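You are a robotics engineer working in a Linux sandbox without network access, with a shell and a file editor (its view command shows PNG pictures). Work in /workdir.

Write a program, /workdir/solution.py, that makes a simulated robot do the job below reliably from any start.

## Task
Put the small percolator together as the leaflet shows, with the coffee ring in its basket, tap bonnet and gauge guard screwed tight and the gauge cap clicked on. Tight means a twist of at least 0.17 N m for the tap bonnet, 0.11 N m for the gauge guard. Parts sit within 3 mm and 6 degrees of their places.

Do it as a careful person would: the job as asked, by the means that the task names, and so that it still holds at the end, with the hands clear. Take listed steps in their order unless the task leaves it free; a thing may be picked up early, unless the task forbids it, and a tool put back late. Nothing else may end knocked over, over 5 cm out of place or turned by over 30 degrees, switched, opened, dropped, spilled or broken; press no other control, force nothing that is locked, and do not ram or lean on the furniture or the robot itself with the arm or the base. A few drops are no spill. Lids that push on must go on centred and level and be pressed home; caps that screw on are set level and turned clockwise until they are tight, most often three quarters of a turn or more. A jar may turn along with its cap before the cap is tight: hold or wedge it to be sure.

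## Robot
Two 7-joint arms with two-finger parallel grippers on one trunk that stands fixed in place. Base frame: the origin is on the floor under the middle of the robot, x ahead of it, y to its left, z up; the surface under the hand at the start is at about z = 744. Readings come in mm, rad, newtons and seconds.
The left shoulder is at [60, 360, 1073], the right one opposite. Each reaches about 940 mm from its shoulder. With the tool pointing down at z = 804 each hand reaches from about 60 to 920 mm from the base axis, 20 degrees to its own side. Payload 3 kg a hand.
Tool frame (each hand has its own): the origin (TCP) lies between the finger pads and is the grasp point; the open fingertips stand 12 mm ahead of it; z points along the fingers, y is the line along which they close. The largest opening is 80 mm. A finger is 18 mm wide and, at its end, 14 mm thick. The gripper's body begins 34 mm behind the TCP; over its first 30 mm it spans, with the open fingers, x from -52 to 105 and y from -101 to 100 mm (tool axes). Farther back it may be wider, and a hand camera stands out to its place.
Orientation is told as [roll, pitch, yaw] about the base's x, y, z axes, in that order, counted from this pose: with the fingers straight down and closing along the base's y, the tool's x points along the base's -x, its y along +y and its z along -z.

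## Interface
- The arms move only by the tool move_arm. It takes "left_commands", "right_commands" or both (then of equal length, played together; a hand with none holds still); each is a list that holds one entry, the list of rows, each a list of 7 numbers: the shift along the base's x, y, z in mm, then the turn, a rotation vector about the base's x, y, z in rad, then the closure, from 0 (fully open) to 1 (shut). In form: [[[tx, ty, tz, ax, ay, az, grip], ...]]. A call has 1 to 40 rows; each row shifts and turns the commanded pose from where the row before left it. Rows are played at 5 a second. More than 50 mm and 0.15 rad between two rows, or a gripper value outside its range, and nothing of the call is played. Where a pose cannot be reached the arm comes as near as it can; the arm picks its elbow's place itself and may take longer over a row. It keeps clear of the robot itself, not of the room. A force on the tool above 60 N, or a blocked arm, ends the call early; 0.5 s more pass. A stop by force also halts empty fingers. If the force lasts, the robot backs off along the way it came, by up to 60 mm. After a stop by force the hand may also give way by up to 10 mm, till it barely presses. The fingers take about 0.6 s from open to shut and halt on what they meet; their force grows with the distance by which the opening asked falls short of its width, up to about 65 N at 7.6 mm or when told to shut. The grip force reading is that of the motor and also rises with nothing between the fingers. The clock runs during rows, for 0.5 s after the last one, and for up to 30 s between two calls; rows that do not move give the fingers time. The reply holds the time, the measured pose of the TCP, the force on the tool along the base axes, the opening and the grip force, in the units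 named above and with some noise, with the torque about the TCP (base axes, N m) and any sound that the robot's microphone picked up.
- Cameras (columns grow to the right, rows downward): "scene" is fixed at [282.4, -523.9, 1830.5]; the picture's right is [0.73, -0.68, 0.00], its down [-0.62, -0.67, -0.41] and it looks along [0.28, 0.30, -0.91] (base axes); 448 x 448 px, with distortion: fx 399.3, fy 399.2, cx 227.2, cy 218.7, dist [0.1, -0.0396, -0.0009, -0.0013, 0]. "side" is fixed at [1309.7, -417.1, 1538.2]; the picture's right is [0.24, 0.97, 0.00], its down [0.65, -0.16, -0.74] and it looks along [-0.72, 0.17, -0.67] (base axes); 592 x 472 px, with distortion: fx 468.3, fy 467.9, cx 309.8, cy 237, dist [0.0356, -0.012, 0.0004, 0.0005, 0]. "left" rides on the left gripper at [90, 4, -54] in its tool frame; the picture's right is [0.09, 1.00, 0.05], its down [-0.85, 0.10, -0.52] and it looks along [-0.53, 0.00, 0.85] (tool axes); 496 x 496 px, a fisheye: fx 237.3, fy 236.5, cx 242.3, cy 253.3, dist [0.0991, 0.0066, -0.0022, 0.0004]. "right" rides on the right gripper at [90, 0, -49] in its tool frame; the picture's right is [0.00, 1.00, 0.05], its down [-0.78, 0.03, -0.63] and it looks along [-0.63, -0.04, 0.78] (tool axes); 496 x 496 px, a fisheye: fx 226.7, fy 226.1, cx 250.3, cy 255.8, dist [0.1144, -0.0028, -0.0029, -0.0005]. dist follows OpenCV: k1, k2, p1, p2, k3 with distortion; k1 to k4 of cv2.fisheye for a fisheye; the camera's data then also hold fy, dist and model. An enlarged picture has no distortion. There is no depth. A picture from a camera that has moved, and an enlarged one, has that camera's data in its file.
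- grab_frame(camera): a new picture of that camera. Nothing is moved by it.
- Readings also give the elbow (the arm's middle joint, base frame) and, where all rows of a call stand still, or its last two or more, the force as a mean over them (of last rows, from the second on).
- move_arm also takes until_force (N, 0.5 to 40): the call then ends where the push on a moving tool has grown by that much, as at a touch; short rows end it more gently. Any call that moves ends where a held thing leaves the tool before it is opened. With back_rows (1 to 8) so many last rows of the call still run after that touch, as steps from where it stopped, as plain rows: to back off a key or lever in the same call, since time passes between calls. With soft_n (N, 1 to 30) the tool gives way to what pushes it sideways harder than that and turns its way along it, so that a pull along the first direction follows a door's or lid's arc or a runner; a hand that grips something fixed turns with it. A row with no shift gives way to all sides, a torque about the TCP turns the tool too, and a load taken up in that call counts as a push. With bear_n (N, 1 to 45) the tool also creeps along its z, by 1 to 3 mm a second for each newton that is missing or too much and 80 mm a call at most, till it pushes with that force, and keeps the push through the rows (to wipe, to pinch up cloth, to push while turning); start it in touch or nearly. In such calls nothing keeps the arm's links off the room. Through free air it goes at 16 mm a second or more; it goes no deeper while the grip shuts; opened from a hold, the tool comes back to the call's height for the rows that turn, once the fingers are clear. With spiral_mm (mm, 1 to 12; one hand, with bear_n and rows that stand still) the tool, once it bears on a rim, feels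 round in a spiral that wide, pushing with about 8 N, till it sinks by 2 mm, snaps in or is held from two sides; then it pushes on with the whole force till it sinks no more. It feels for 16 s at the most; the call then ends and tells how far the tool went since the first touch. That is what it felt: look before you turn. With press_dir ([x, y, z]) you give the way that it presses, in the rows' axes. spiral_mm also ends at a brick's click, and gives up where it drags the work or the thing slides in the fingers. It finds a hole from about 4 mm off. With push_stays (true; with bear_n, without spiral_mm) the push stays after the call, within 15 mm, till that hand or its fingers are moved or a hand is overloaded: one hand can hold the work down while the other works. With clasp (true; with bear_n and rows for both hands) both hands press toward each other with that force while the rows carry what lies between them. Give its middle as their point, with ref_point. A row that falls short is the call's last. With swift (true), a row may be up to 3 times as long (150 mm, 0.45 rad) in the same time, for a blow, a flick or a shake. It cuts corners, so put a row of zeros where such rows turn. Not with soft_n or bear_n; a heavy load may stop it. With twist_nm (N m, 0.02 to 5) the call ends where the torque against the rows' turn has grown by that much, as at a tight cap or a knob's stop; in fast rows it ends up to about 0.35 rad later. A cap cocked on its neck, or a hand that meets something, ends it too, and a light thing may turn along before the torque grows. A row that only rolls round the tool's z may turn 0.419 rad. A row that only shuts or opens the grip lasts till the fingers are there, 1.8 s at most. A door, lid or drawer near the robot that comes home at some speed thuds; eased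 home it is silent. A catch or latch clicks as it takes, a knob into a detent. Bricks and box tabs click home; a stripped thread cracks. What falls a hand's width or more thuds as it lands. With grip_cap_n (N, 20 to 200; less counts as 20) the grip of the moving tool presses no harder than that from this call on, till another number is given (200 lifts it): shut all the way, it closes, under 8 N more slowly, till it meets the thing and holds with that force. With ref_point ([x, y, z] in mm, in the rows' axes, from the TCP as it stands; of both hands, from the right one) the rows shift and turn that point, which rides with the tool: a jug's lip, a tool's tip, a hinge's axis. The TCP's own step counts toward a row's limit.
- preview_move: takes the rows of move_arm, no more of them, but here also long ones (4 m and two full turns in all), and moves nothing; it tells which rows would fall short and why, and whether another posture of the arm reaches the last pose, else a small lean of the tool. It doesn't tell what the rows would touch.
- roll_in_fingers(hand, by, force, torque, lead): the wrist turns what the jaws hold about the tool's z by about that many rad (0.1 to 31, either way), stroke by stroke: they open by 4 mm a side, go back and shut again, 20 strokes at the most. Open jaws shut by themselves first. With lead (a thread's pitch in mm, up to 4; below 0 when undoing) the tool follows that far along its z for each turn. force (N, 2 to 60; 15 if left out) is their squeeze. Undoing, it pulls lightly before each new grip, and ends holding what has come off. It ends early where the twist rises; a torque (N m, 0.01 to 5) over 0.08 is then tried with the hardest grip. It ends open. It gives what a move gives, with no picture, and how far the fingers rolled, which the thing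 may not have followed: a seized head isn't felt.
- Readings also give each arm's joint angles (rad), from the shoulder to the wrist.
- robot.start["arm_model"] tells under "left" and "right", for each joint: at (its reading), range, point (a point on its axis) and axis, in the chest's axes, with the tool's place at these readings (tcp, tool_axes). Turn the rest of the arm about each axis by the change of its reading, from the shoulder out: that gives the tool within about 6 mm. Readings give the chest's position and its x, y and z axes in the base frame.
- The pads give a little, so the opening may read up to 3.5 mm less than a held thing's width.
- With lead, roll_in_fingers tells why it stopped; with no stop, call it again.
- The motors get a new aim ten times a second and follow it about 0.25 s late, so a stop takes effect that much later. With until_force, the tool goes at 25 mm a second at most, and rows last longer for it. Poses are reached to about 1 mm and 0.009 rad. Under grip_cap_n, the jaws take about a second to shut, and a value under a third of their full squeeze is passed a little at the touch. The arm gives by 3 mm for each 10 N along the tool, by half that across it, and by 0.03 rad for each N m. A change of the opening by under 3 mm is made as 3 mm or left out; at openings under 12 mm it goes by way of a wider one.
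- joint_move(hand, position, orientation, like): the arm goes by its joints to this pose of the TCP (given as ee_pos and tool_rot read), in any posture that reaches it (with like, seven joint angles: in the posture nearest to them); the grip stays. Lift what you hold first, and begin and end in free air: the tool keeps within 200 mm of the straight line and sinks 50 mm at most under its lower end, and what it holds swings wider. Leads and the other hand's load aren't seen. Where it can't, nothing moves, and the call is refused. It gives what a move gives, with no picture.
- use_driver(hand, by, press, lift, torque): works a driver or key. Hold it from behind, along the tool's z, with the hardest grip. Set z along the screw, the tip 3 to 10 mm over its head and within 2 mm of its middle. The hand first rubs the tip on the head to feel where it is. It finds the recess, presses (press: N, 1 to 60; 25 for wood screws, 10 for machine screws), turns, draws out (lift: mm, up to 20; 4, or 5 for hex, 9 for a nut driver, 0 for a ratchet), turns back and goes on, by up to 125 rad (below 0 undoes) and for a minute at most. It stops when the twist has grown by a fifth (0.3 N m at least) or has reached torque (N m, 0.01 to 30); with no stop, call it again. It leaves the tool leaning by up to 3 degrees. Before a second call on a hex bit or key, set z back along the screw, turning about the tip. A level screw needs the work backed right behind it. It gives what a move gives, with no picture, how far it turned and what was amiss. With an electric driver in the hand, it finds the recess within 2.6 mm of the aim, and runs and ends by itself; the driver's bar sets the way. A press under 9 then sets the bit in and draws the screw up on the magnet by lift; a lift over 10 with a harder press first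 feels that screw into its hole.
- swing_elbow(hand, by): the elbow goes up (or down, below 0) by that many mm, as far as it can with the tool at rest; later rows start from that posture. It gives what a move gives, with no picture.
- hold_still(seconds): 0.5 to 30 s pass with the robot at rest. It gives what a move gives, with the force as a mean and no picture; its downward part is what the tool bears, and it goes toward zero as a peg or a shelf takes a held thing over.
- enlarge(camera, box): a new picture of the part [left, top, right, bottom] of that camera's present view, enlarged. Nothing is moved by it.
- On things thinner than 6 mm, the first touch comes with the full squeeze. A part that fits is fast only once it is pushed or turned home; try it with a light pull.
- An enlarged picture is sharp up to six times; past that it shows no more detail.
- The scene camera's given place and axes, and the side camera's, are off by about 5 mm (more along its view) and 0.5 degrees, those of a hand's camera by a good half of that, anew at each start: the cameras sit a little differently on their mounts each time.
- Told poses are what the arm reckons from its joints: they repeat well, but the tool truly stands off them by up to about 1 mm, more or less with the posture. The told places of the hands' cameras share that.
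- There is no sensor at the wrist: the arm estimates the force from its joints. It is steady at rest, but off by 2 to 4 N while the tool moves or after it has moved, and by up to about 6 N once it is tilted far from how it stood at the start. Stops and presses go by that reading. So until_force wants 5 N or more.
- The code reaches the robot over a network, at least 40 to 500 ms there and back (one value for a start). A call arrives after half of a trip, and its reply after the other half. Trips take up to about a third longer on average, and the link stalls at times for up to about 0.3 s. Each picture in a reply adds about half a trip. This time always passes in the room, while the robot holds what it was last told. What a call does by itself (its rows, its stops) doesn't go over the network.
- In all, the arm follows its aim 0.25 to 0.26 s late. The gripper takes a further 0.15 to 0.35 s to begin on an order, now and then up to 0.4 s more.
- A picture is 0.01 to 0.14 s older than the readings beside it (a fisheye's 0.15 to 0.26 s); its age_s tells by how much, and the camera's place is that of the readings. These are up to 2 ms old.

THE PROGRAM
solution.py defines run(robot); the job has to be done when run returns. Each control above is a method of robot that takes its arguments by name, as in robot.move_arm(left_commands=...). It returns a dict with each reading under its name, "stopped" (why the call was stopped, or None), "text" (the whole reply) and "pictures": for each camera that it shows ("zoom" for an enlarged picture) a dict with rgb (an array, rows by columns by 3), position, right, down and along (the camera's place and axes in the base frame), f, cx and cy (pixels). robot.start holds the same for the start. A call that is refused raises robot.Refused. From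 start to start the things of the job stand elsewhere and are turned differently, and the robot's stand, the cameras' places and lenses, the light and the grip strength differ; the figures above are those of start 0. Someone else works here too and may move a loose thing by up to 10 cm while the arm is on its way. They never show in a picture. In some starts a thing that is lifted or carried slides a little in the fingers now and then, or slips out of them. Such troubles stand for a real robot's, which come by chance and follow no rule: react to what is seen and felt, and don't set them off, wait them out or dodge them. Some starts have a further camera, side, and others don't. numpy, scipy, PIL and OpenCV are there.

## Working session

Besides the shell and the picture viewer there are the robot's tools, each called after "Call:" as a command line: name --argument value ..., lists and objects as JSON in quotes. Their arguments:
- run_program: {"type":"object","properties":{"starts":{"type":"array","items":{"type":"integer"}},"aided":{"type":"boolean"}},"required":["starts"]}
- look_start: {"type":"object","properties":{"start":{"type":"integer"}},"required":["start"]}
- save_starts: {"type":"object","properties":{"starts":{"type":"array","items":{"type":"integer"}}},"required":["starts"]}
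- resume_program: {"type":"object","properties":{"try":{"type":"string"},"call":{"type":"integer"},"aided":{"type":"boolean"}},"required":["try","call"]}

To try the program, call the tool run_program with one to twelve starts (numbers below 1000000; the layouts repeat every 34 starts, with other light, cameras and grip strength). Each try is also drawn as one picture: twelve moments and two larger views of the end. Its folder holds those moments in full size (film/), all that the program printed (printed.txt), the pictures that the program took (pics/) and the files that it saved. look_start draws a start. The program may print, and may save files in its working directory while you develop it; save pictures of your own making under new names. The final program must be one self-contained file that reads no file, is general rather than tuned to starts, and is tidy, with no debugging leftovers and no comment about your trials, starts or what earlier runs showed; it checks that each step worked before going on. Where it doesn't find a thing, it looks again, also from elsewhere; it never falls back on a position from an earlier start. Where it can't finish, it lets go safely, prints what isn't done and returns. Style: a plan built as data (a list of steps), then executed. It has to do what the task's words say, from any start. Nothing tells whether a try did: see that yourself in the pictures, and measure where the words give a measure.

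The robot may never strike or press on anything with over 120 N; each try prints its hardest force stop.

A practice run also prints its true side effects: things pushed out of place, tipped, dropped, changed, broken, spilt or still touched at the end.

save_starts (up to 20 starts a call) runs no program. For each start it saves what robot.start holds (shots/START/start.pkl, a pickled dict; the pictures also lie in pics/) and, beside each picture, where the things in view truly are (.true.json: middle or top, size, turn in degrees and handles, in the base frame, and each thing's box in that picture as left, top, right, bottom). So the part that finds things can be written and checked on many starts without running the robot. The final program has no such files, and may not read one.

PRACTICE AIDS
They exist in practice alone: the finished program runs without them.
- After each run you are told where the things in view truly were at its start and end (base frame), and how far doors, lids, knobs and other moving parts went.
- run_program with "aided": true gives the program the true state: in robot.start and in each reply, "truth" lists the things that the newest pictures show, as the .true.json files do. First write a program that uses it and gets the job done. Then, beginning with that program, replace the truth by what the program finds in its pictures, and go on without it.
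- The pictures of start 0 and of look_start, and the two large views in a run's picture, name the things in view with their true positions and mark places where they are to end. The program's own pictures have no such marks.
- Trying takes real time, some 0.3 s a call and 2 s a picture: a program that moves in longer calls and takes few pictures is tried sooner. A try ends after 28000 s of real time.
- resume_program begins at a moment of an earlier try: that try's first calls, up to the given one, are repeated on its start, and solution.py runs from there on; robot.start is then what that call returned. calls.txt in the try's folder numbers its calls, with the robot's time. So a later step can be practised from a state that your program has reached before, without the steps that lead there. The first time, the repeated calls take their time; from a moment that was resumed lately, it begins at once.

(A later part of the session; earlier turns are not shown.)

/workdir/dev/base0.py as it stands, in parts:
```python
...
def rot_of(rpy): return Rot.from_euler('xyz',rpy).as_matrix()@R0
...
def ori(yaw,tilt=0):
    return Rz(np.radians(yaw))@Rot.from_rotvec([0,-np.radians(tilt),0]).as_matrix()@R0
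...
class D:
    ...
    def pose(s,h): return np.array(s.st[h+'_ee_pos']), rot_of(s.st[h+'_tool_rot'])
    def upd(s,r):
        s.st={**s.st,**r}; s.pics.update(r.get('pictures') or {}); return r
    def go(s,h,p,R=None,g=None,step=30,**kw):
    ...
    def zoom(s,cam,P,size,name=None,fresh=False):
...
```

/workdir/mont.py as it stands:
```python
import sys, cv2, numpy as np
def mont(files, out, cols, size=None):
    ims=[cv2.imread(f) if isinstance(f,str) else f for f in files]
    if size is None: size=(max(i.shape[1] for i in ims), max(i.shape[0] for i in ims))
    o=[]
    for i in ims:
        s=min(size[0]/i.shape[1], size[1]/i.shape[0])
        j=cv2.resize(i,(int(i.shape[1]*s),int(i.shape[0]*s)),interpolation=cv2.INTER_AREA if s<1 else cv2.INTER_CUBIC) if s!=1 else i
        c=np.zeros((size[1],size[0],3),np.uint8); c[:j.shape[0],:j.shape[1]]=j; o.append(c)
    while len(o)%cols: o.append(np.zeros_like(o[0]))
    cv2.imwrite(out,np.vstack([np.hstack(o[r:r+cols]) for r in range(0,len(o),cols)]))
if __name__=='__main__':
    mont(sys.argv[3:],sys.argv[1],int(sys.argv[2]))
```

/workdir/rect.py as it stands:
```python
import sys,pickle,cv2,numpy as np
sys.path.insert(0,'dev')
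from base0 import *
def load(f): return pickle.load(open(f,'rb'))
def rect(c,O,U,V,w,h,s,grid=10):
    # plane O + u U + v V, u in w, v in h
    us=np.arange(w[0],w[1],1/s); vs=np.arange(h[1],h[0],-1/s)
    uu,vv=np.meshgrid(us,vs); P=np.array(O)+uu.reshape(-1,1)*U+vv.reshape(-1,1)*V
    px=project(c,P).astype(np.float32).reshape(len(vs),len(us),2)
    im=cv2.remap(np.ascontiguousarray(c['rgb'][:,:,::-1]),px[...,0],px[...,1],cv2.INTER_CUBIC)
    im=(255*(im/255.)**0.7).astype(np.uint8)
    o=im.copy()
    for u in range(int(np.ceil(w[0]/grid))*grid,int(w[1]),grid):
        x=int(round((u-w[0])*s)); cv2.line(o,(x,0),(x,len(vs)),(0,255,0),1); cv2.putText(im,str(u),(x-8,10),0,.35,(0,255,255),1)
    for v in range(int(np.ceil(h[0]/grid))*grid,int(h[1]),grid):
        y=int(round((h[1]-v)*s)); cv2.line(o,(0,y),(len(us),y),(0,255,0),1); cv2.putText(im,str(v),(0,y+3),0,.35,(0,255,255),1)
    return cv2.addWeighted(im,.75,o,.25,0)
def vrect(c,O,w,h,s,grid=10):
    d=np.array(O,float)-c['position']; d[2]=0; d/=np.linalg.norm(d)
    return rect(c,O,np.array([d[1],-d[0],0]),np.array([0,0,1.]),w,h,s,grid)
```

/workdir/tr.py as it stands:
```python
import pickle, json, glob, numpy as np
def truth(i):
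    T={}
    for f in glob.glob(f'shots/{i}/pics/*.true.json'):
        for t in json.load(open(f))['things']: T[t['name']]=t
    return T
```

View /workdir/v/m.png

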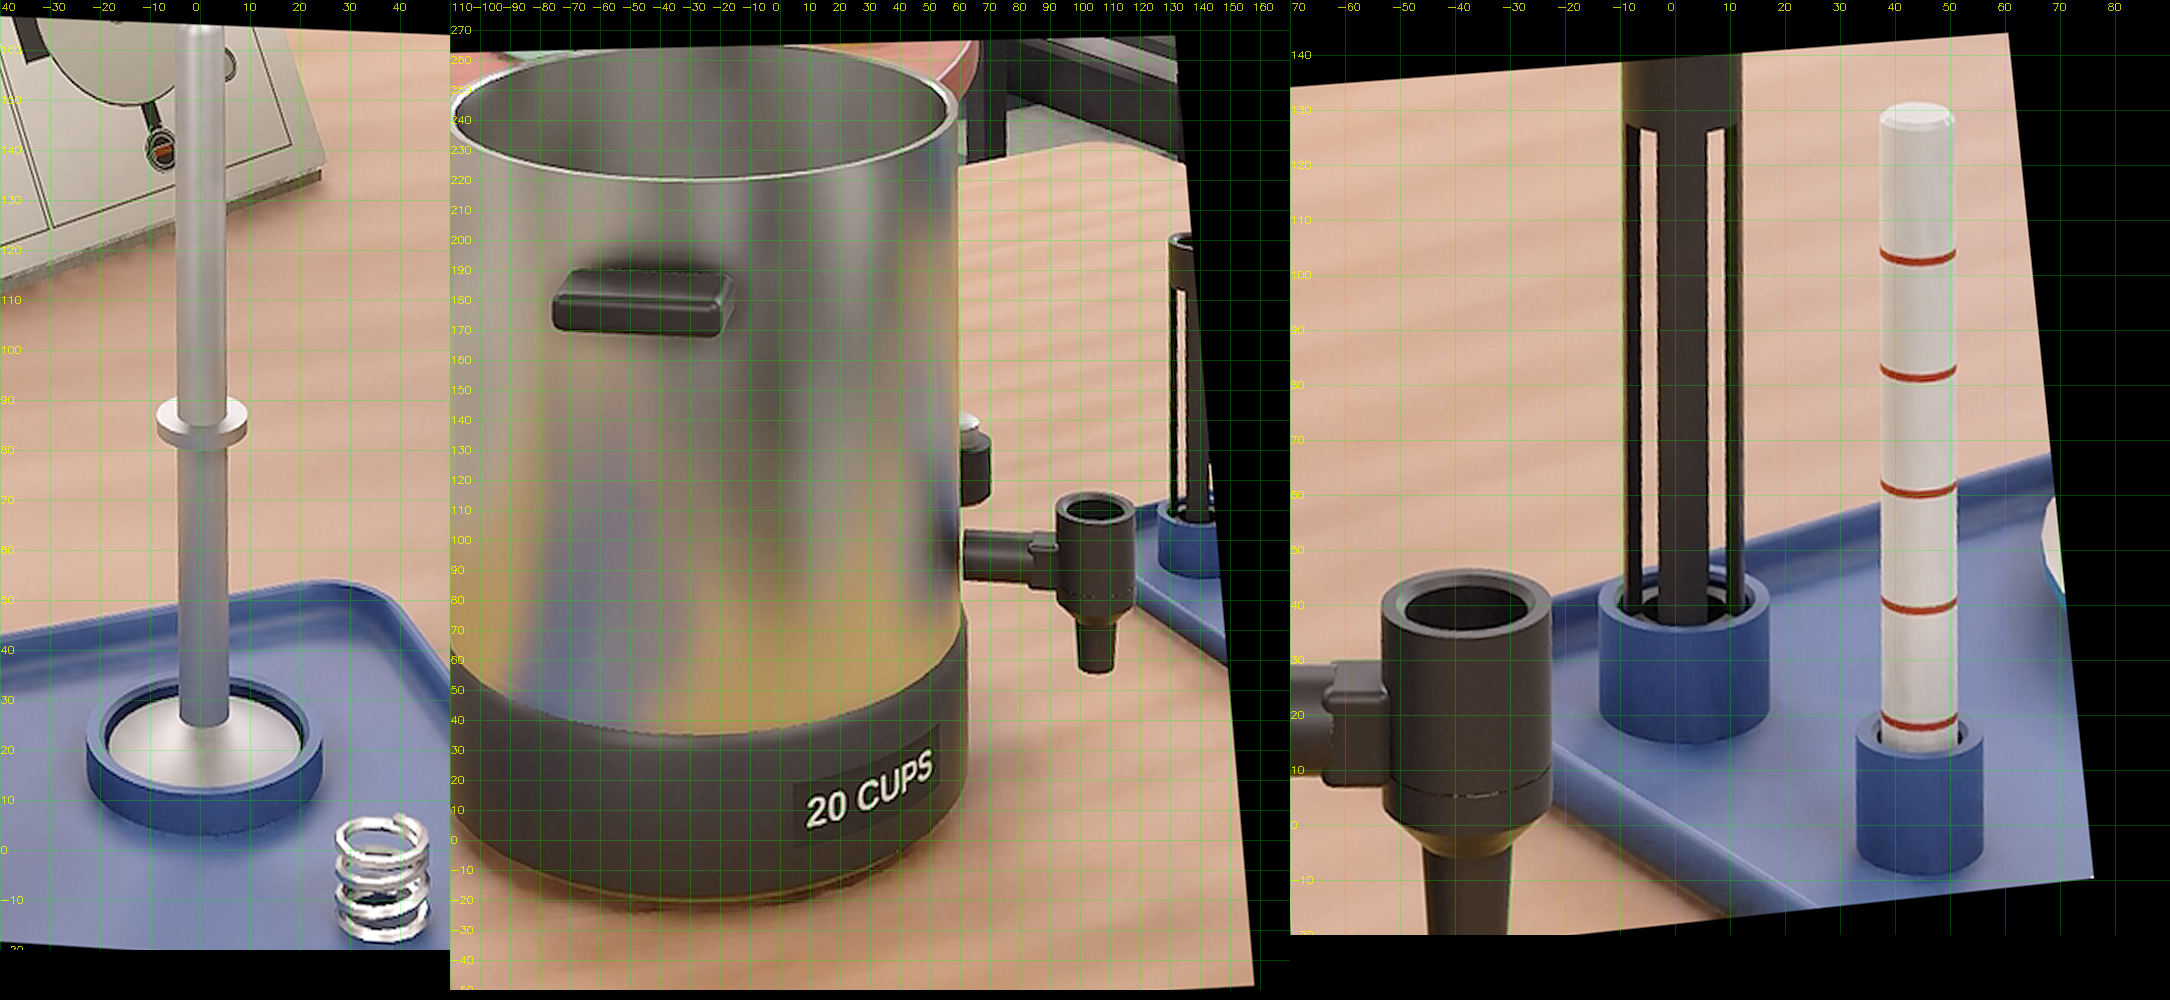

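View /workdir/v/m2.png

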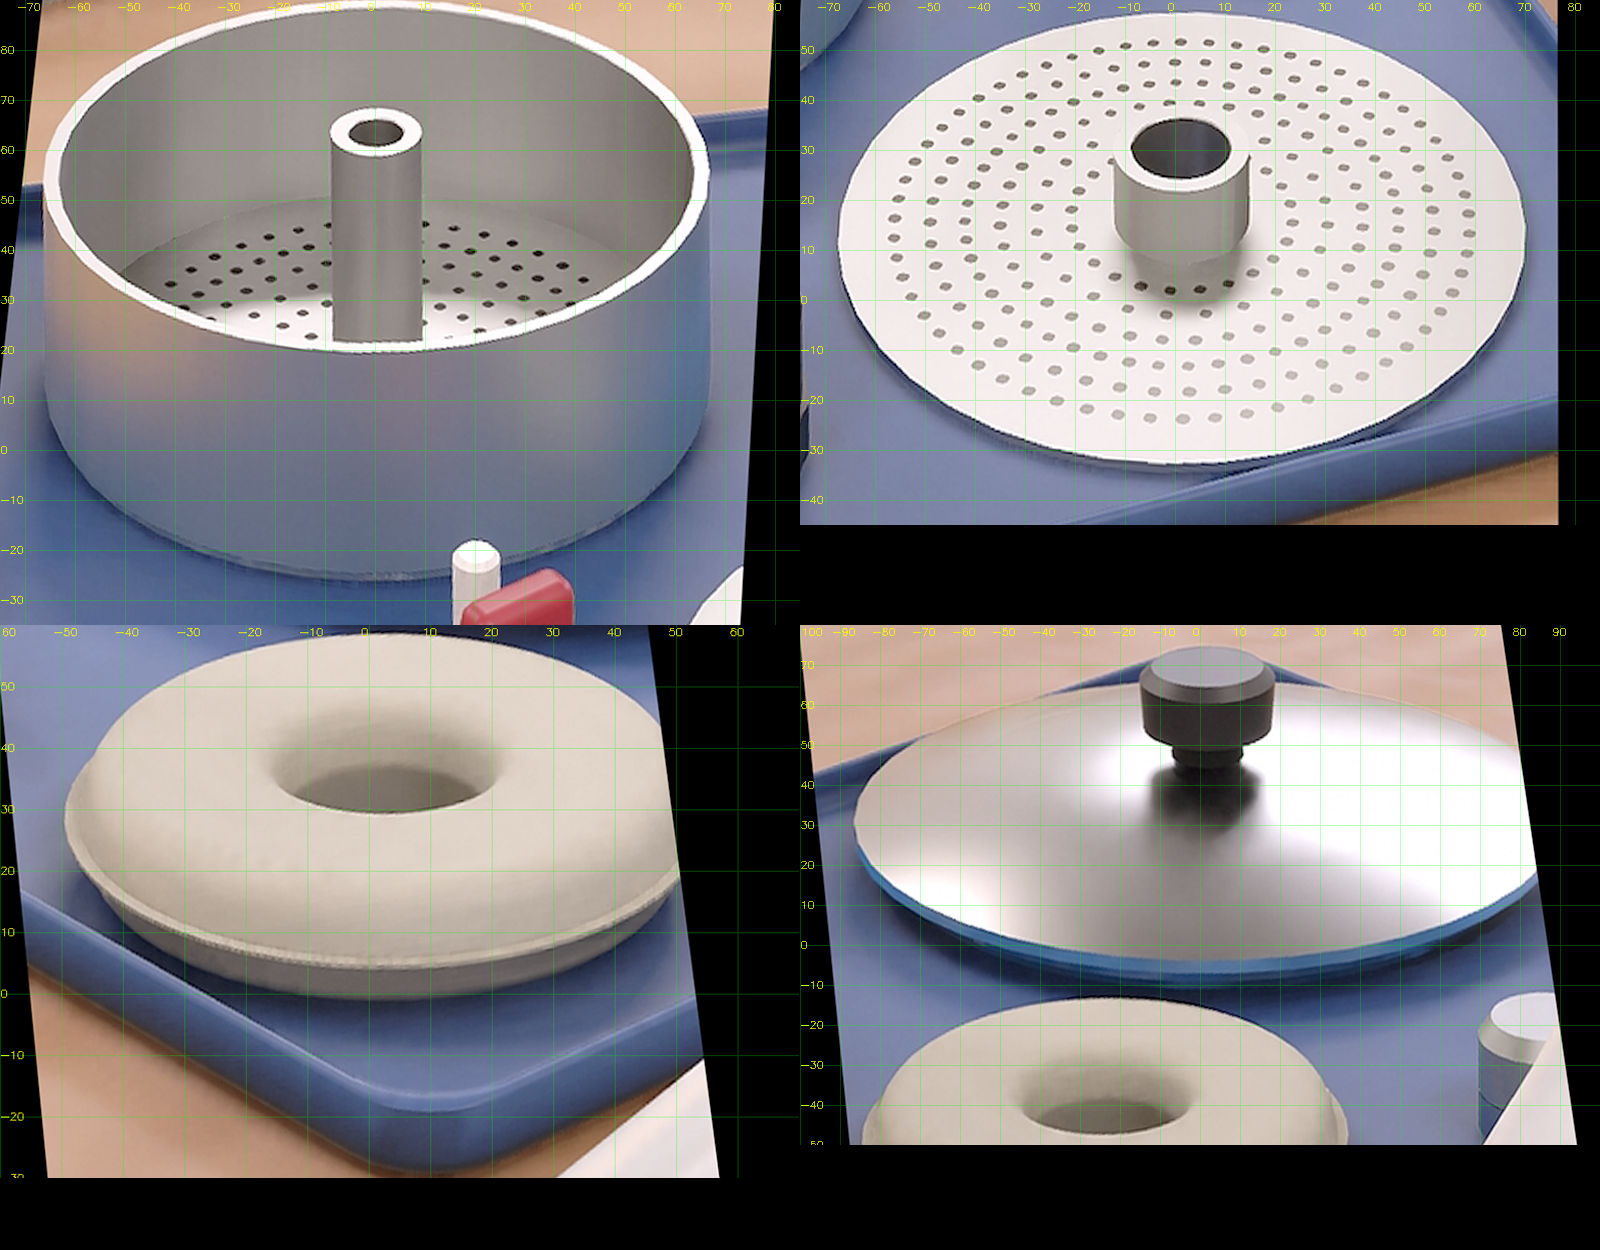

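```bash
cd /workdir; cat > t3.py <<'E'
from tr import *
names=['pump stem','stem spring','coffee basket','coffee filter ring','spreader plate','percolator lid','tap seat cup','tap spring','tap bonnet','gauge guard','sight tube','gauge cap']
L=np.array([60,360.]);Rr=np.array([60,-360.])
print(names)
for i in range(34):
    T=truth(i); p=T['small percolator']; a=np.radians(p['yaw']); y=np.array([-np.sin(a),np.cos(a)])
    c=np.array(p['centre'][:2])+28.5*y; tap=c-131*y
    f=lambda q:'%3d/%3d'%(np.linalg.norm(q-L),np.linalg.norm(q-Rr))
    print('%2d'%i,'pot',f(c),'tap',f(tap),'dir%4d'%((p['yaw']-90)%360),'|',' '.join(f(np.array(T[n]['centre'][:2])) for n in names))
E
python3 t3.py
python3 - <<'E'
import cv2,numpy as np
a=[cv2.imread('/workdir/runs/005_start1/f_%s.png'%k) for k in 'baf']
a=[cv2.resize((255*(i/255.)**.6).astype(np.uint8),None,fx=1.4,fy=1.4,interpolation=cv2.INTER_CUBIC) for i in a]
cv2.imwrite('/workdir/v/m.png',np.hstack(a))
E
```

```text
['pump stem', 'stem spring', 'coffee basket', 'coffee filter ring', 'spreader plate', 'percolator lid', 'tap seat cup', 'tap spring', 'tap bonnet', 'gauge guard', 'sight tube', 'gauge cap']
 0 pot 911/640 tap 782/550 dir 144 | 768/715 737/725 734/811 922/430 608/638 1086/567 646/755 864/769 585/751 1028/589 985/528 994/432
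 1 pot 795/683 tap 766/558 dir 216 | 739/805 682/754 711/896 822/453 586/745 989/529 593/837 609/930 554/819 944/613 884/546 842/379
 2 pot 746/847 tap 634/730 dir 189 | 666/974 608/906 582/1000 770/640 521/832 918/734 432/908 597/935 418/842 885/820 840/746 831/572
 3 pot 897/613 tap 766/550 dir 130 | 823/751 737/885 757/830 966/438 684/662 1128/599 753/751 771/678 637/746 1033/591 993/527 1049/457
 4 pot 836/727 tap 853/630 dir 238 | 671/755 657/712 637/828 936/530 569/666 1066/686 582/881 755/860 528/751 975/693 936/637 1042/583
 5 pot 736/606 tap 605/570 dir 135 | 690/742 452/767 648/843 819/435 573/697 967/503 517/852 729/845 484/761 955/617 906/554 877/364
 6 pot 691/557 tap 568/486 dir 155 | 510/650 589/700 438/760 756/284 354/626 890/417 561/806 484/855 313/751 813/491 758/390 885/275
 7 pot 982/685 tap 956/572 dir 209 | 853/720 885/835 791/790 1009/548 713/617 1173/635 785/878 570/663 689/721 1161/718 1079/634 1049/483
 8 pot 715/633 tap 708/509 dir 224 | 639/773 594/728 546/811 884/477 491/654 1021/625 422/755 427/723 370/713 927/647 905/578 998/494
 9 pot 967/659 tap 918/534 dir 197 | 838/705 805/644 735/729 987/475 705/587 1157/597 795/706 828/730 586/662 1100/631 1062/577 1066/452
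10 pot 862/694 tap 752/576 dir 171 | 765/781 543/777 737/873 886/511 618/707 1053/588 464/701 711/751 627/810 1023/677 936/591 944/456
11 pot 875/617 tap 747/528 dir 146 | 851/775 816/719 756/820 984/503 690/665 1154/640 769/749 663/746 616/700 1079/669 1052/602 1077/517
12 pot 810/711 tap 798/594 dir 225 | 671/787 620/751 599/841 908/502 508/698 1043/660 407/790 439/806 452/760 937/647 928/603 1045/540
13 pot 772/649 tap 647/563 dir 157 | 634/744 614/687 522/766 896/550 521/622 1043/678 626/861 408/784 342/656 959/706 941/676 999/561
14 pot 662/690 tap 662/569 dir 234 | 534/757 566/779 448/814 734/445 405/652 901/570 485/725 432/555 339/735 799/599 789/561 784/401
15 pot 799/825 tap 701/698 dir 194 | 703/913 637/854 672/989 827/622 547/827 983/709 576/959 545/930 490/906 927/794 874/725 860/566
16 pot 706/614 tap 600/509 dir 174 | 545/683 345/675 432/757 778/382 407/601 920/526 338/727 304/665 294/701 846/572 789/483 917/380
17 pot 870/704 tap 764/582 dir 175 | 710/847 658/765 614/842 960/574 551/696 1098/714 494/824 461/812 509/769 1008/733 986/657 1039/564
18 pot 744/630 tap 617/613 dir 127 | 726/867 550/858 652/917 848/456 573/766 990/590 661/824 448/738 482/856 906/630 849/544 932/433
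19 pot 848/666 tap 726/564 dir 159 | 789/849 770/765 680/842 994/557 654/687 1149/714 785/957 578/751 524/729 1050/719 993/621 1115/598
20 pot 831/634 tap 702/591 dir 129 | 791/795 737/737 710/857 966/537 633/687 1129/656 550/805 623/551 536/713 1074/713 1030/639 1012/494
21 pot 800/666 tap 669/609 dir 141 | 862/881 797/905 845/994 715/420 693/832 878/437 731/1044 634/913 681/951 881/558 793/502 738/306
22 pot 903/787 tap 778/682 dir 163 | 780/834 779/891 696/890 904/538 627/737 1049/664 536/821 658/936 536/781 988/710 942/626 1004/532
23 pot 906/612 tap 801/489 dir 167 | 841/716 584/704 763/762 947/450 702/614 1104/588 656/677 721/834 608/657 1051/632 999/561 1014/434
24 pot 755/802 tap 627/713 dir 167 | 641/885 585/813 561/925 791/576 495/766 937/689 374/880 583/850 411/809 867/752 827/682 862/552
25 pot 948/716 tap 967/631 dir 233 | 851/791 938/845 783/855 1008/567 692/705 1183/706 680/820 650/811 639/758 1111/730 1072/655 1085/546
26 pot 881/636 tap 751/561 dir 139 | 842/825 790/744 753/848 949/463 698/697 1115/633 634/792 567/802 621/744 1013/625 984/578 1071/498
27 pot 979/705 tap 852/650 dir 123 | 876/768 829/714 797/818 1015/546 736/673 1173/660 622/734 716/738 657/731 1156/730 1091/642 1041/497
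28 pot 749/648 tap 618/596 dir 143 | 605/742 553/726 519/812 854/505 447/660 1027/628 394/753 512/891 357/716 961/678 906/623 925/460
29 pot 944/603 tap 832/483 dir 159 | 885/776 852/677 811/807 1041/475 725/635 1171/626 686/734 650/650 642/705 1098/639 1047/538 1180/541
30 pot 935/682 tap 830/557 dir 171 | 850/783 802/728 746/813 937/493 724/644 1101/606 679/886 798/753 613/656 1072/683 1014/614 1021/464
31 pot 909/605 tap 796/488 dir 160 | 873/761 621/740 809/816 1016/485 722/652 1168/633 928/840 800/734 634/702 1090/650 1033/558 1131/538
32 pot 661/581 tap 576/466 dir 185 | 584/697 581/756 539/826 757/381 446/685 915/482 537/722 387/824 397/788 844/545 811/471 905/341
33 pot 835/704 tap 739/579 dir 183 | 729/790 670/761 667/862 922/580 572/695 1086/713 487/789 754/914 562/798 1012/750 967/665 1018/558
```

View /workdir/v/m.png

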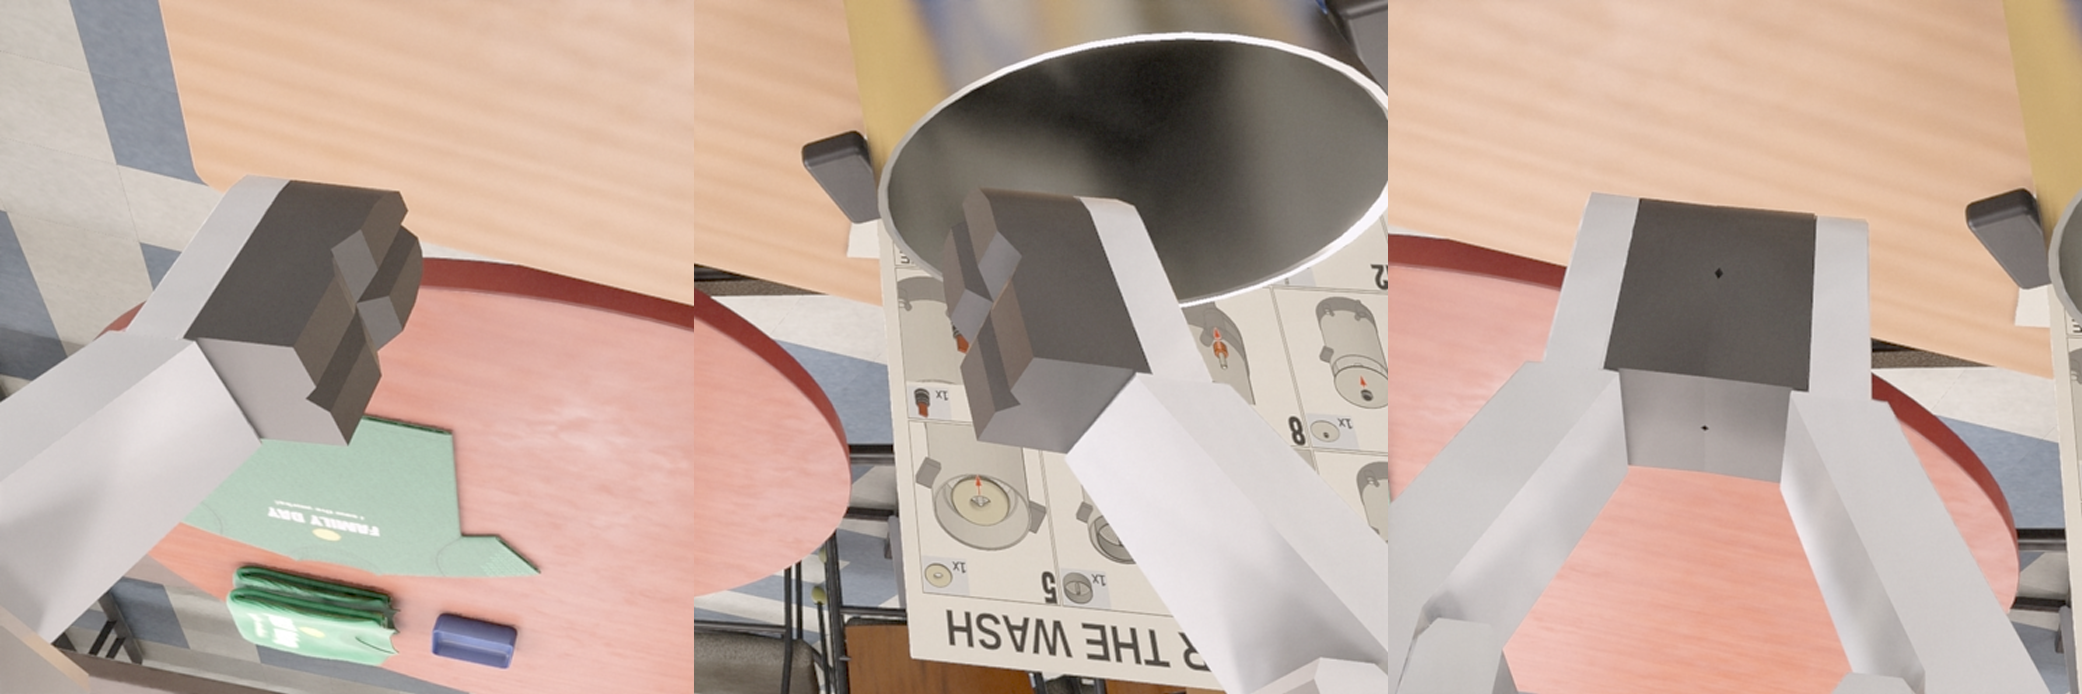

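Call:
save_starts --starts '[34,35,49,83,1021,5004]'

```text
shots/34: start.pkl, pics/000_scene.true.json, pics/000_right.true.json, pics/000_left.true.json, pics/000_side.true.json
shots/35: start.pkl, pics/000_scene.true.json, pics/000_right.true.json, pics/000_left.true.json, pics/000_side.true.json
shots/49: start.pkl, pics/000_scene.true.json, pics/000_right.true.json, pics/000_left.true.json, pics/000_side.true.json
shots/83: start.pkl, pics/000_scene.true.json, pics/000_right.true.json, pics/000_left.true.json, pics/000_side.true.json
shots/1021: start.pkl, pics/000_scene.true.json, pics/000_right.true.json, pics/000_left.true.json, pics/000_side.true.json
shots/5004: start.pkl, pics/000_scene.true.json, pics/000_right.true.json, pics/000_left.true.json, pics/000_side.true.json
```

```bash
cd /workdir; cat > t1.py <<'E'
from tr import *
names=['small percolator','pump stem','stem spring','coffee basket','coffee filter ring','spreader plate','percolator lid','tap seat cup','tap spring','tap bonnet','gauge guard','sight tube','gauge cap']
for i in [0,34,1,35,1021,15,49,83,6,5004]:
    s=pickle.load(open(f'shots/{i}/start.pkl','rb'))
    T=truth(i)
    p=T['small percolator']; z=p['foot_top_z'][0]
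    o=f"{i:4d} {len(s['pictures'])} z{z:.0f} P{p['centre'][0]:.0f},{p['centre'][1]:.0f},y{p['yaw']:.0f} "
    for n in names[1:]:
        if n not in T: o+=f"| {n} ?? "; continue
        t=T[n]; o+=f"|{t['centre'][0]:.0f},{t['centre'][1]:.0f}"+('' if abs(t['foot_top_z'][0]-z-4)<1.1 else f"({t['foot_top_z'][0]-z:.0f})")+(f" T{t['tilt']}" if t['tilt'] else '')
    print(o, s['left_ee_pos'], s['right_ee_pos'])
import sys; sys.path.insert(0,'dev')
from base0 import *
for i in list(range(12))+[34,35]:
    s=pickle.load(open(f'shots/{i}/start.pkl','rb'))
    for h in ('left','right'):
        c=s['pictures'][h]; R=rot_of(s[h+'_tool_rot']); p=np.array(s[h+'_ee_pos'])
        al=R.T@c['along']; rt=R.T@c['right']
        print(i,h,np.round(R.T@(c['position']-p),1),'pitch %.1f side %.1f roll %.1f'%(np.degrees(np.arctan2(-al[0],al[2])),np.degrees(al[1]),np.degrees(np.arctan2(rt[0],rt[1]))),c['f'],c['rgb'].shape,c['model'])
E
python3 t1.py
```

```text
   0 4 z744 P674,-275,y-126 |707,-54|697,-12|740,83|478,-462|569,26|576,-596|655,106|787,-108(0)|608,154|634,-493|574,-481|445,-557 [603.2, 145.9, 1044.0] [548.8, -399.1, 1028.3]
  34 4 z744 P674,-275,y-126 |707,-54|697,-12|740,84|478,-462|569,26|576,-596|655,107|787,-108(0)|608,154|635,-493|574,-481|445,-557 [512.1, 138.6, 1128.1] [532.0, -381.3, 1106.6]
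   1 4 z735 P675,-131,y-54 |741,71|679,72|755,207|512,-327|606,147|574,-486|642,242|669,344(0)|604,253|673,-358|606,-336|438,-393 [534.9, 288.4, 1098.9] [611.0, -297.5, 1109.0]
  35 4 z735 P675,-131,y-54 |741,71|679,72|755,207|512,-327|606,147|574,-486|642,242|669,344(0)|604,253|673,-358|606,-336|438,-393 [538.4, 302.9, 1119.0] [664.3, -215.5, 1064.1]
1021 4 z735 P675,-131,y-54 |741,71|679,72|755,207|512,-327|606,147|574,-486|642,242|669,344(0)|604,253|673,-358|606,-336|438,-393 [570.2, 215.7, 1089.3] [612.1, -284.2, 1098.8]
  15 4 z738 P760,22,y-76 |752,236|683,225|732,366|663,-206|600,267|768,-322|634,409|604,395|549,403 T90|829,-159|759,-166|622,-292 [471.8, 307.8, 1093.3] [569.0, -99.4, 1112.9]
  49 4 z738 P760,21,y-76 |752,236|683,225|732,366|663,-207|600,266|768,-322|634,409|605,395|549,403 T90|829,-160|759,-167|622,-292 [506.0, 350.5, 1071.3] [541.1, -102.3, 1070.5]
  83 4 z738 P760,22,y-76 |752,236|683,225|732,366|663,-206|600,267|768,-322|634,409|604,395|549,403 T90|829,-159|759,-166|622,-292 [513.7, 473.3, 1093.6] [537.9, -95.9, 1029.0]
   6 4 z748 P536,-104,y-115 |507,113|589,99(0)|489,268|344,-341|368,185|472,-430|607,232(0)|544,345(0)|371,324(2) T93|547,-291|445,-294|302,-492 [563.6, 302.1, 1129.8] [634.1, -208.7, 1049.3]
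5004 4 z748 P536,-104,y-114 |506,114|589,99(0)|489,268|344,-341|367,185|473,-430|607,232(0)|544,346(0)|371,324(2) T93|547,-291|445,-294|302,-492 [551.4, 233.4, 1062.9] [476.2, -194.2, 1049.4]
0 left [ 89.7   3.1 -54.1] pitch 31.8 side 0.3 roll 5.0 237.3 (496, 496, 3) fisheye
0 right [ 89.9  -0.6 -50.1] pitch 38.9 side -2.6 roll -0.2 226.7 (496, 496, 3) fisheye
1 left [ 86.4   3.4 -48.3] pitch 31.3 side 1.5 roll 3.9 229.0 (496, 496, 3) fisheye
1 right [ 87.9   2.3 -48.6] pitch 34.4 side -3.0 roll 2.1 223.2 (496, 496, 3) fisheye
2 left [ 89.5  -1.3 -53.2] pitch 33.5 side 3.4 roll -1.1 247.6 (496, 496, 3) fisheye
2 right [ 84.7   4.9 -53.6] pitch 36.1 side 2.4 roll 2.7 232.0 (496, 496, 3) fisheye
3 left [ 87.6   4.1 -48.4] pitch 29.3 side -2.1 roll -1.9 239.5 (496, 496, 3) fisheye
3 right [ 88.1  -3.9 -50.6] pitch 31.4 side 0.7 roll 3.9 228.7 (496, 496, 3) fisheye
4 left [ 89.7   4.5 -49.8] pitch 35.7 side -3.5 roll 2.3 235.7 (496, 496, 3) fisheye
4 right [ 91.1  -0.4 -51.1] pitch 37.4 side 2.6 roll 3.2 241.4 (496, 496, 3) fisheye
5 left [ 88.7   4.4 -49.5] pitch 31.6 side 1.0 roll -4.2 239.6 (496, 496, 3) fisheye
5 right [ 85.6  -0.7 -49.2] pitch 35.8 side -1.7 roll -4.7 256.2 (496, 496, 3) fisheye
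6 left [ 84.4  -4.2 -48.6] pitch 33.2 side -0.8 roll -3.6 243.7 (496, 496, 3) fisheye
6 right [ 85.3   0.1 -51.8] pitch 29.5 side -2.5 roll -5.1 228.9 (496, 496, 3) fisheye
7 left [ 85.7  -0.2 -53.2] pitch 33.8 side -3.7 roll -6.3 219.5 (496, 496, 3) fisheye
7 right [ 88.4   3.3 -48.8] pitch 36.4 side 2.3 roll 4.2 232.1 (496, 496, 3) fisheye
8 left [ 89.3  -5.4 -53. ] pitch 29.6 side -2.5 roll -0.5 252.5 (496, 496, 3) fisheye
8 right [ 84.4  -2.6 -52.7] pitch 38.4 side -1.8 roll -4.5 242.6 (496, 496, 3) fisheye
9 left [ 85.3  -5.  -51.7] pitch 38.3 side -3.6 roll 0.5 233.9 (496, 496, 3) fisheye
9 right [ 85.3  -4.4 -50.6] pitch 37.3 side 2.6 roll 0.5 244.2 (496, 496, 3) fisheye
10 left [ 87.8  -5.8 -48.5] pitch 30.0 side -3.6 roll -0.1 250.5 (496, 496, 3) fisheye
10 right [ 86.8  -3.1 -52. ] pitch 35.0 side 3.5 roll 2.2 243.9 (496, 496, 3) fisheye
11 left [ 89.8  -5.9 -50.9] pitch 31.6 side -2.4 roll -2.5 244.2 (496, 496, 3) fisheye
11 right [ 85.8  -5.4 -53.9] pitch 38.9 side 3.6 roll -0.2 254.9 (496, 496, 3) fisheye
34 left [ 89.   -2.3 -49.4] pitch 38.7 side 2.8 roll 3.3 249.6 (496, 496, 3) fisheye
34 right [ 90.4  -5.7 -50.6] pitch 31.1 side 4.0 roll -0.8 240.2 (496, 496, 3) fisheye
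35 left [ 89.3   3.3 -50.9] pitch 32.2 side 0.3 roll -0.8 240.8 (496, 496, 3) fisheye
35 right [ 85.4  -1.2 -48.7] pitch 31.3 side -2.0 roll 2.6 222.1 (496, 496, 3) fisheye
```

```bash
cd /workdir; cat > dev/e3.py <<'E'
def run(robot):
    import io,contextlib
    d=D(robot); T={t['name']:t for t in robot.start['truth']}
    zt=T['small percolator']['foot_top_z'][0]
    def frame(h,name):
        d.upd(robot.grab_frame(camera=h)); pickle.dump((d.pics[h],{k:v for k,v in d.st.items() if k!='pictures'}),open(name+'.pkl','wb'))
    with contextlib.redirect_stdout(io.StringIO()):
      for h in ('left','right'):
        p,R=d.pose(h); p[2]=1090
        for g in (0,.4,.8):
            d.go(h,p,ori(0),g=g); d.upd(robot.hold_still(seconds=1)); frame(h,f'{h}_g{g}'); p1,R=d.pose(h)
            for sg in ((1,-1) if g<.7 else (0,)):
                d.zoom(h,p1+R@[0,sg*(40*(1-g)+12),-6],62,f'{h}_fin{g}_{sg}')
        d.g[h]=0
        for k,(y,t) in enumerate([(-70,0),(-35,0),(0,0),(35,0),(70,0),(0,20),(0,-20)]):
            d.go(h,p,ori(y,t)); d.upd(robot.hold_still(seconds=.5)); frame(h,f'{h}_spin{k}')
        d.go(h,p,ori(0))
E
cat dev/base0.py dev/e3.py > solution.py
```

```text
(no output)
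```

Call:
run_program --starts '[1,3,5,7]' --aided true

```text
start 1: the program ran to its end; ended at 90 s after 72 calls; force stops 0; side effects: none; picture: runs/008_start1/film.png
truly, at the start (base frame, mm): pump stem middle [741.0, 71.0, 814.0], turned -160.0 degrees; stem spring middle [679.0, 72.0, 747.0], turned -55.0 degrees; coffee basket middle [755.0, 207.0, 763.0], turned -119.0 degrees; coffee filter ring middle [512.0, -327.0, 748.0], turned -25.0 degrees; spreader plate middle [606.0, 147.0, 747.0], turned 80.0 degrees; percolator lid middle [574.0, -486.0, 762.0], turned -84.0 degrees; tap seat cup middle [642.0, 242.0, 758.0], turned -108.0 degrees; tap spring middle [669.0, 344.0, 742.0], turned 4.0 degrees; sight tube middle [606.0, -336.0, 802.0], turned -15.0 degrees; tap bonnet middle [604.0, 253.0, 767.0], turned 100.0 degrees; gauge guard middle [673.0, -358.0, 801.0], turned 170.0 degrees; gauge cap middle [438.0, -393.0, 751.0], turned 28.0 degrees; small percolator middle [675.0, -131.0, 847.0], turned -54.0 degrees; lid tray middle [547.0, -421.0, 747.0], turned -108.0 degrees; basket tray middle [676.0, 177.0, 741.0], turned -105.0 degrees
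truly, at the end (base frame, mm): pump stem middle [741.0, 71.0, 814.0], turned -160.0 degrees; stem spring middle [679.0, 72.0, 747.0], turned -55.0 degrees; coffee basket middle [755.0, 207.0, 763.0], turned -119.0 degrees; coffee filter ring middle [512.0, -327.0, 748.0], turned -25.0 degrees; spreader plate middle [606.0, 147.0, 747.0], turned 80.0 degrees; percolator lid middle [574.0, -486.0, 762.0], turned -84.0 degrees; tap seat cup middle [642.0, 242.0, 758.0], turned -108.0 degrees; tap spring middle [669.0, 344.0, 742.0], turned 4.0 degrees; sight tube middle [606.0, -336.0, 802.0], turned -15.0 degrees; tap bonnet middle [604.0, 253.0, 767.0], turned 100.0 degrees; gauge guard middle [673.0, -358.0, 801.0], turned 170.0 degrees; gauge cap middle [438.0, -393.0, 751.0], turned 28.0 degrees; small percolator middle [675.0, -131.0, 847.0], turned -54.0 degrees; lid tray middle [547.0, -421.0, 747.0], turned -108.0 degrees; basket tray middle [676.0, 177.0, 741.0], turned -105.0 degrees

start 3: the program ran to its end; ended at 66 s after 72 calls; force stops 0; side effects: none; picture: runs/008_start3/film.png
truly, at the start (base frame, mm): pump stem middle [757.0, -78.0, 825.0], turned -53.0 degrees; stem spring middle [772.0, 166.0, 754.0], turned 102.0 degrees; coffee basket middle [764.0, 81.0, 775.0], turned 74.0 degrees; coffee filter ring middle [470.0, -515.0, 759.0], turned -71.0 degrees; spreader plate middle [629.0, -21.0, 758.0], turned -154.0 degrees; percolator lid middle [593.0, -635.0, 774.0], turned 8.0 degrees; tap seat cup middle [721.0, -2.0, 769.0], turned -137.0 degrees; tap spring middle [684.0, -94.0, 757.0], turned 94.0 degrees; sight tube middle [570.0, -493.0, 814.0], turned 68.0 degrees; tap bonnet middle [644.0, 105.0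, 767.0], turned -46.0 degrees; gauge guard middle [635.0, -499.0, 813.0], turned 27.0 degrees; gauge cap middle [436.0, -620.0, 762.0], turned 159.0 degrees; small percolator middle [652.0, -276.0, 859.0], turned -140.0 degrees
truly, at the end (base frame, mm): pump stem middle [757.0, -78.0, 825.0], turned -53.0 degrees; stem spring middle [772.0, 166.0, 754.0], turned 102.0 degrees; coffee basket middle [764.0, 81.0, 775.0], turned 74.0 degrees; coffee filter ring middle [470.0, -515.0, 759.0], turned -71.0 degrees; spreader plate middle [629.0, -21.0, 758.0], turned -154.0 degrees; percolator lid middle [593.0, -635.0, 774.0], turned 8.0 degrees; tap seat cup middle [721.0, -2.0, 769.0], turned -137.0 degrees; tap spring middle [684.0, -94.0, 757.0], turned 94.0 degrees; sight tube middle [570.0, -493.0, 814.0], turned 68.0 degrees; tap bonnet middle [644.0, 105.0, 767.0], turned -46.0 degrees; gauge guard middle [635.0, -499.0, 813.0], turned 27.0 degrees; gauge cap middle [436.0, -620.0, 762.0], turned 159.0 degrees; small percolator middle [652.0, -276.0, 859.0], turned -140.0 degrees; lid tray middle [553.0, -578.0, 758.0], turned -91.0 degrees

start 5: the program ran to its end; ended at 86 s after 72 calls; force stops 0; side effects: none; picture: runs/008_start5/film.png
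truly, at the start (base frame, mm): pump stem middle [678.0, 51.0, 809.0], turned 94.0 degrees; stem spring middle [503.0, 267.0, 742.0], turned -36.0 degrees; coffee basket middle [689.0, 202.0, 759.0], turned -142.0 degrees; coffee filter ring middle [495.0, -335.0, 743.0], turned 62.0 degrees; spreader plate middle [576.0, 109.0, 742.0], turned 118.0 degrees; percolator lid middle [550.0, -474.0, 758.0], turned -40.0 degrees; tap seat cup middle [576.0, 319.0, 750.0], turned -140.0 degrees; tap spring middle [751.0, 127.0, 741.0], turned -129.0 degrees; sight tube middle [614.0, -358.0, 798.0], turned 1.0 degrees; tap bonnet middle [529.0, 240.0, 762.0], turned 129.0 degrees; gauge guard middle [677.0, -369.0, 797.0], turned 144.0 degrees; gauge cap middle [415.0, -443.0, 746.0], turned 103.0 degrees; small percolator middle [597.0, -101.0, 843.0], turned -135.0 degrees; basket tray middle [628.0, 153.0, 736.0], turned -91.0 degrees; lid tray middle [546.0, -421.0, 742.0], turned -113.0 degrees
truly, at the end (base frame, mm): pump stem middle [678.0, 51.0, 809.0], turned 94.0 degrees; stem spring middle [503.0, 267.0, 742.0], turned -36.0 degrees; coffee basket middle [689.0, 202.0, 759.0], turned -142.0 degrees; coffee filter ring middle [495.0, -335.0, 743.0], turned 62.0 degrees; spreader plate middle [576.0, 109.0, 742.0], turned 118.0 degrees; percolator lid middle [550.0, -474.0, 758.0], turned -40.0 degrees; tap seat cup middle [576.0, 319.0, 750.0], turned -140.0 degrees; tap spring middle [751.0, 127.0, 741.0], turned -129.0 degrees; sight tube middle [614.0, -358.0, 798.0], turned 1.0 degrees; tap bonnet middle [529.0, 240.0, 762.0], turned 129.0 degrees; gauge guard middle [677.0, -369.0, 797.0], turned 144.0 degrees; gauge cap middle [415.0, -443.0,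 746.0], turned 103.0 degrees; small percolator middle [597.0, -101.0, 843.0], turned -135.0 degrees; basket tray middle [628.0, 153.0, 736.0], turned -91.0 degrees; lid tray middle [546.0, -421.0, 742.0], turned -113.0 degrees

start 7: the program ran to its end; ended at 73 s after 72 calls; force stops 0; side effects: none; picture: runs/008_start7/film.png
truly, at the start (base frame, mm): pump stem middle [748.0, -145.0, 823.0], turned -103.0 degrees; stem spring middle [840.0, -60.0, 752.0], turned -7.0 degrees; coffee basket middle [764.0, -1.0, 772.0], turned -95.0 degrees; coffee filter ring middle [591.0, -499.0, 757.0], turned -47.0 degrees; spreader plate middle [615.0, -89.0, 756.0], turned 150.0 degrees; percolator lid middle [611.0, -676.0, 771.0], turned -126.0 degrees; tap seat cup middle [804.0, 108.0, 763.0], turned -15.0 degrees; tap spring middle [557.0, 80.0, 751.0], turned 144.0 degrees; sight tube middle [671.0, -530.0, 811.0], turned -161.0 degrees; tap bonnet middle [666.0, 31.0, 764.0], turned -13.0 degrees; gauge guard middle [744.0, -579.0, 810.0], turned -23.0 degrees; gauge cap middle [478.0, -603.0, 760.0], turned 69.0 degrees; small percolator middle [720.0, -358.0, 856.0], turned -61.0 degrees; lid tray middle [606.0, -609.0, 756.0], turned -123.0 degrees; basket tray middle [683.0, -40.0, 750.0], turned -105.0 degrees
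truly, at the end (base frame, mm): pump stem middle [748.0, -145.0, 823.0], turned -103.0 degrees; stem spring middle [840.0, -60.0, 752.0], turned -7.0 degrees; coffee basket middle [764.0, -1.0, 772.0], turned -95.0 degrees; coffee filter ring middle [591.0, -499.0, 757.0], turned -47.0 degrees; spreader plate middle [615.0, -89.0, 756.0], turned 150.0 degrees; percolator lid middle [611.0, -676.0, 771.0], turned -126.0 degrees; tap seat cup middle [804.0, 108.0, 763.0], turned -15.0 degrees; tap spring middle [557.0, 80.0, 751.0], turned 144.0 degrees; sight tube middle [671.0, -530.0, 811.0], turned -161.0 degrees; tap bonnet middle [666.0, 31.0, 764.0], turned -13.0 degrees; gauge guard middle [744.0, -579.0, 810.0], turned -23.0 degrees; gauge cap middle [478.0, -603.0, 760.0], turned 69.0 degrees; small percolator middle [720.0, -358.0, 856.0], turned -61.0 degrees; lid tray middle [606.0, -609.0, 756.0], turned -123.0 degrees; basket tray middle [683.0, -40.0, 750.0], turned -105.0 degrees
```

```bash
cd /workdir; ls runs; cat > t2.py <<'E'
from rect import *
from mont import mont
import glob
o=[]
for R in sorted(glob.glob('runs/0*_start[13]'))[-2:]:
  for sg in (1,-1):
    c,st=load(R+f'/left_fin0_{sg}.pkl'); p=np.array(st['left_ee_pos']); M=rot_of(st['left_tool_rot'])
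    o.append(rect(c,p+M@[9,0,0],M[:,1]*sg,-M[:,2],(25,75),(-20,40),10,5))
    o.append(rect(c,p+M@[0,0,-8],M[:,1]*sg,M[:,0],(25,75),(-25,35),10,5))
mont(o,'v/m.png',4)
E
python3 t2.py
```

```text
003_start1
004_start4
005_start1
006_start1
008_start1
008_start3
008_start5
008_start7
```

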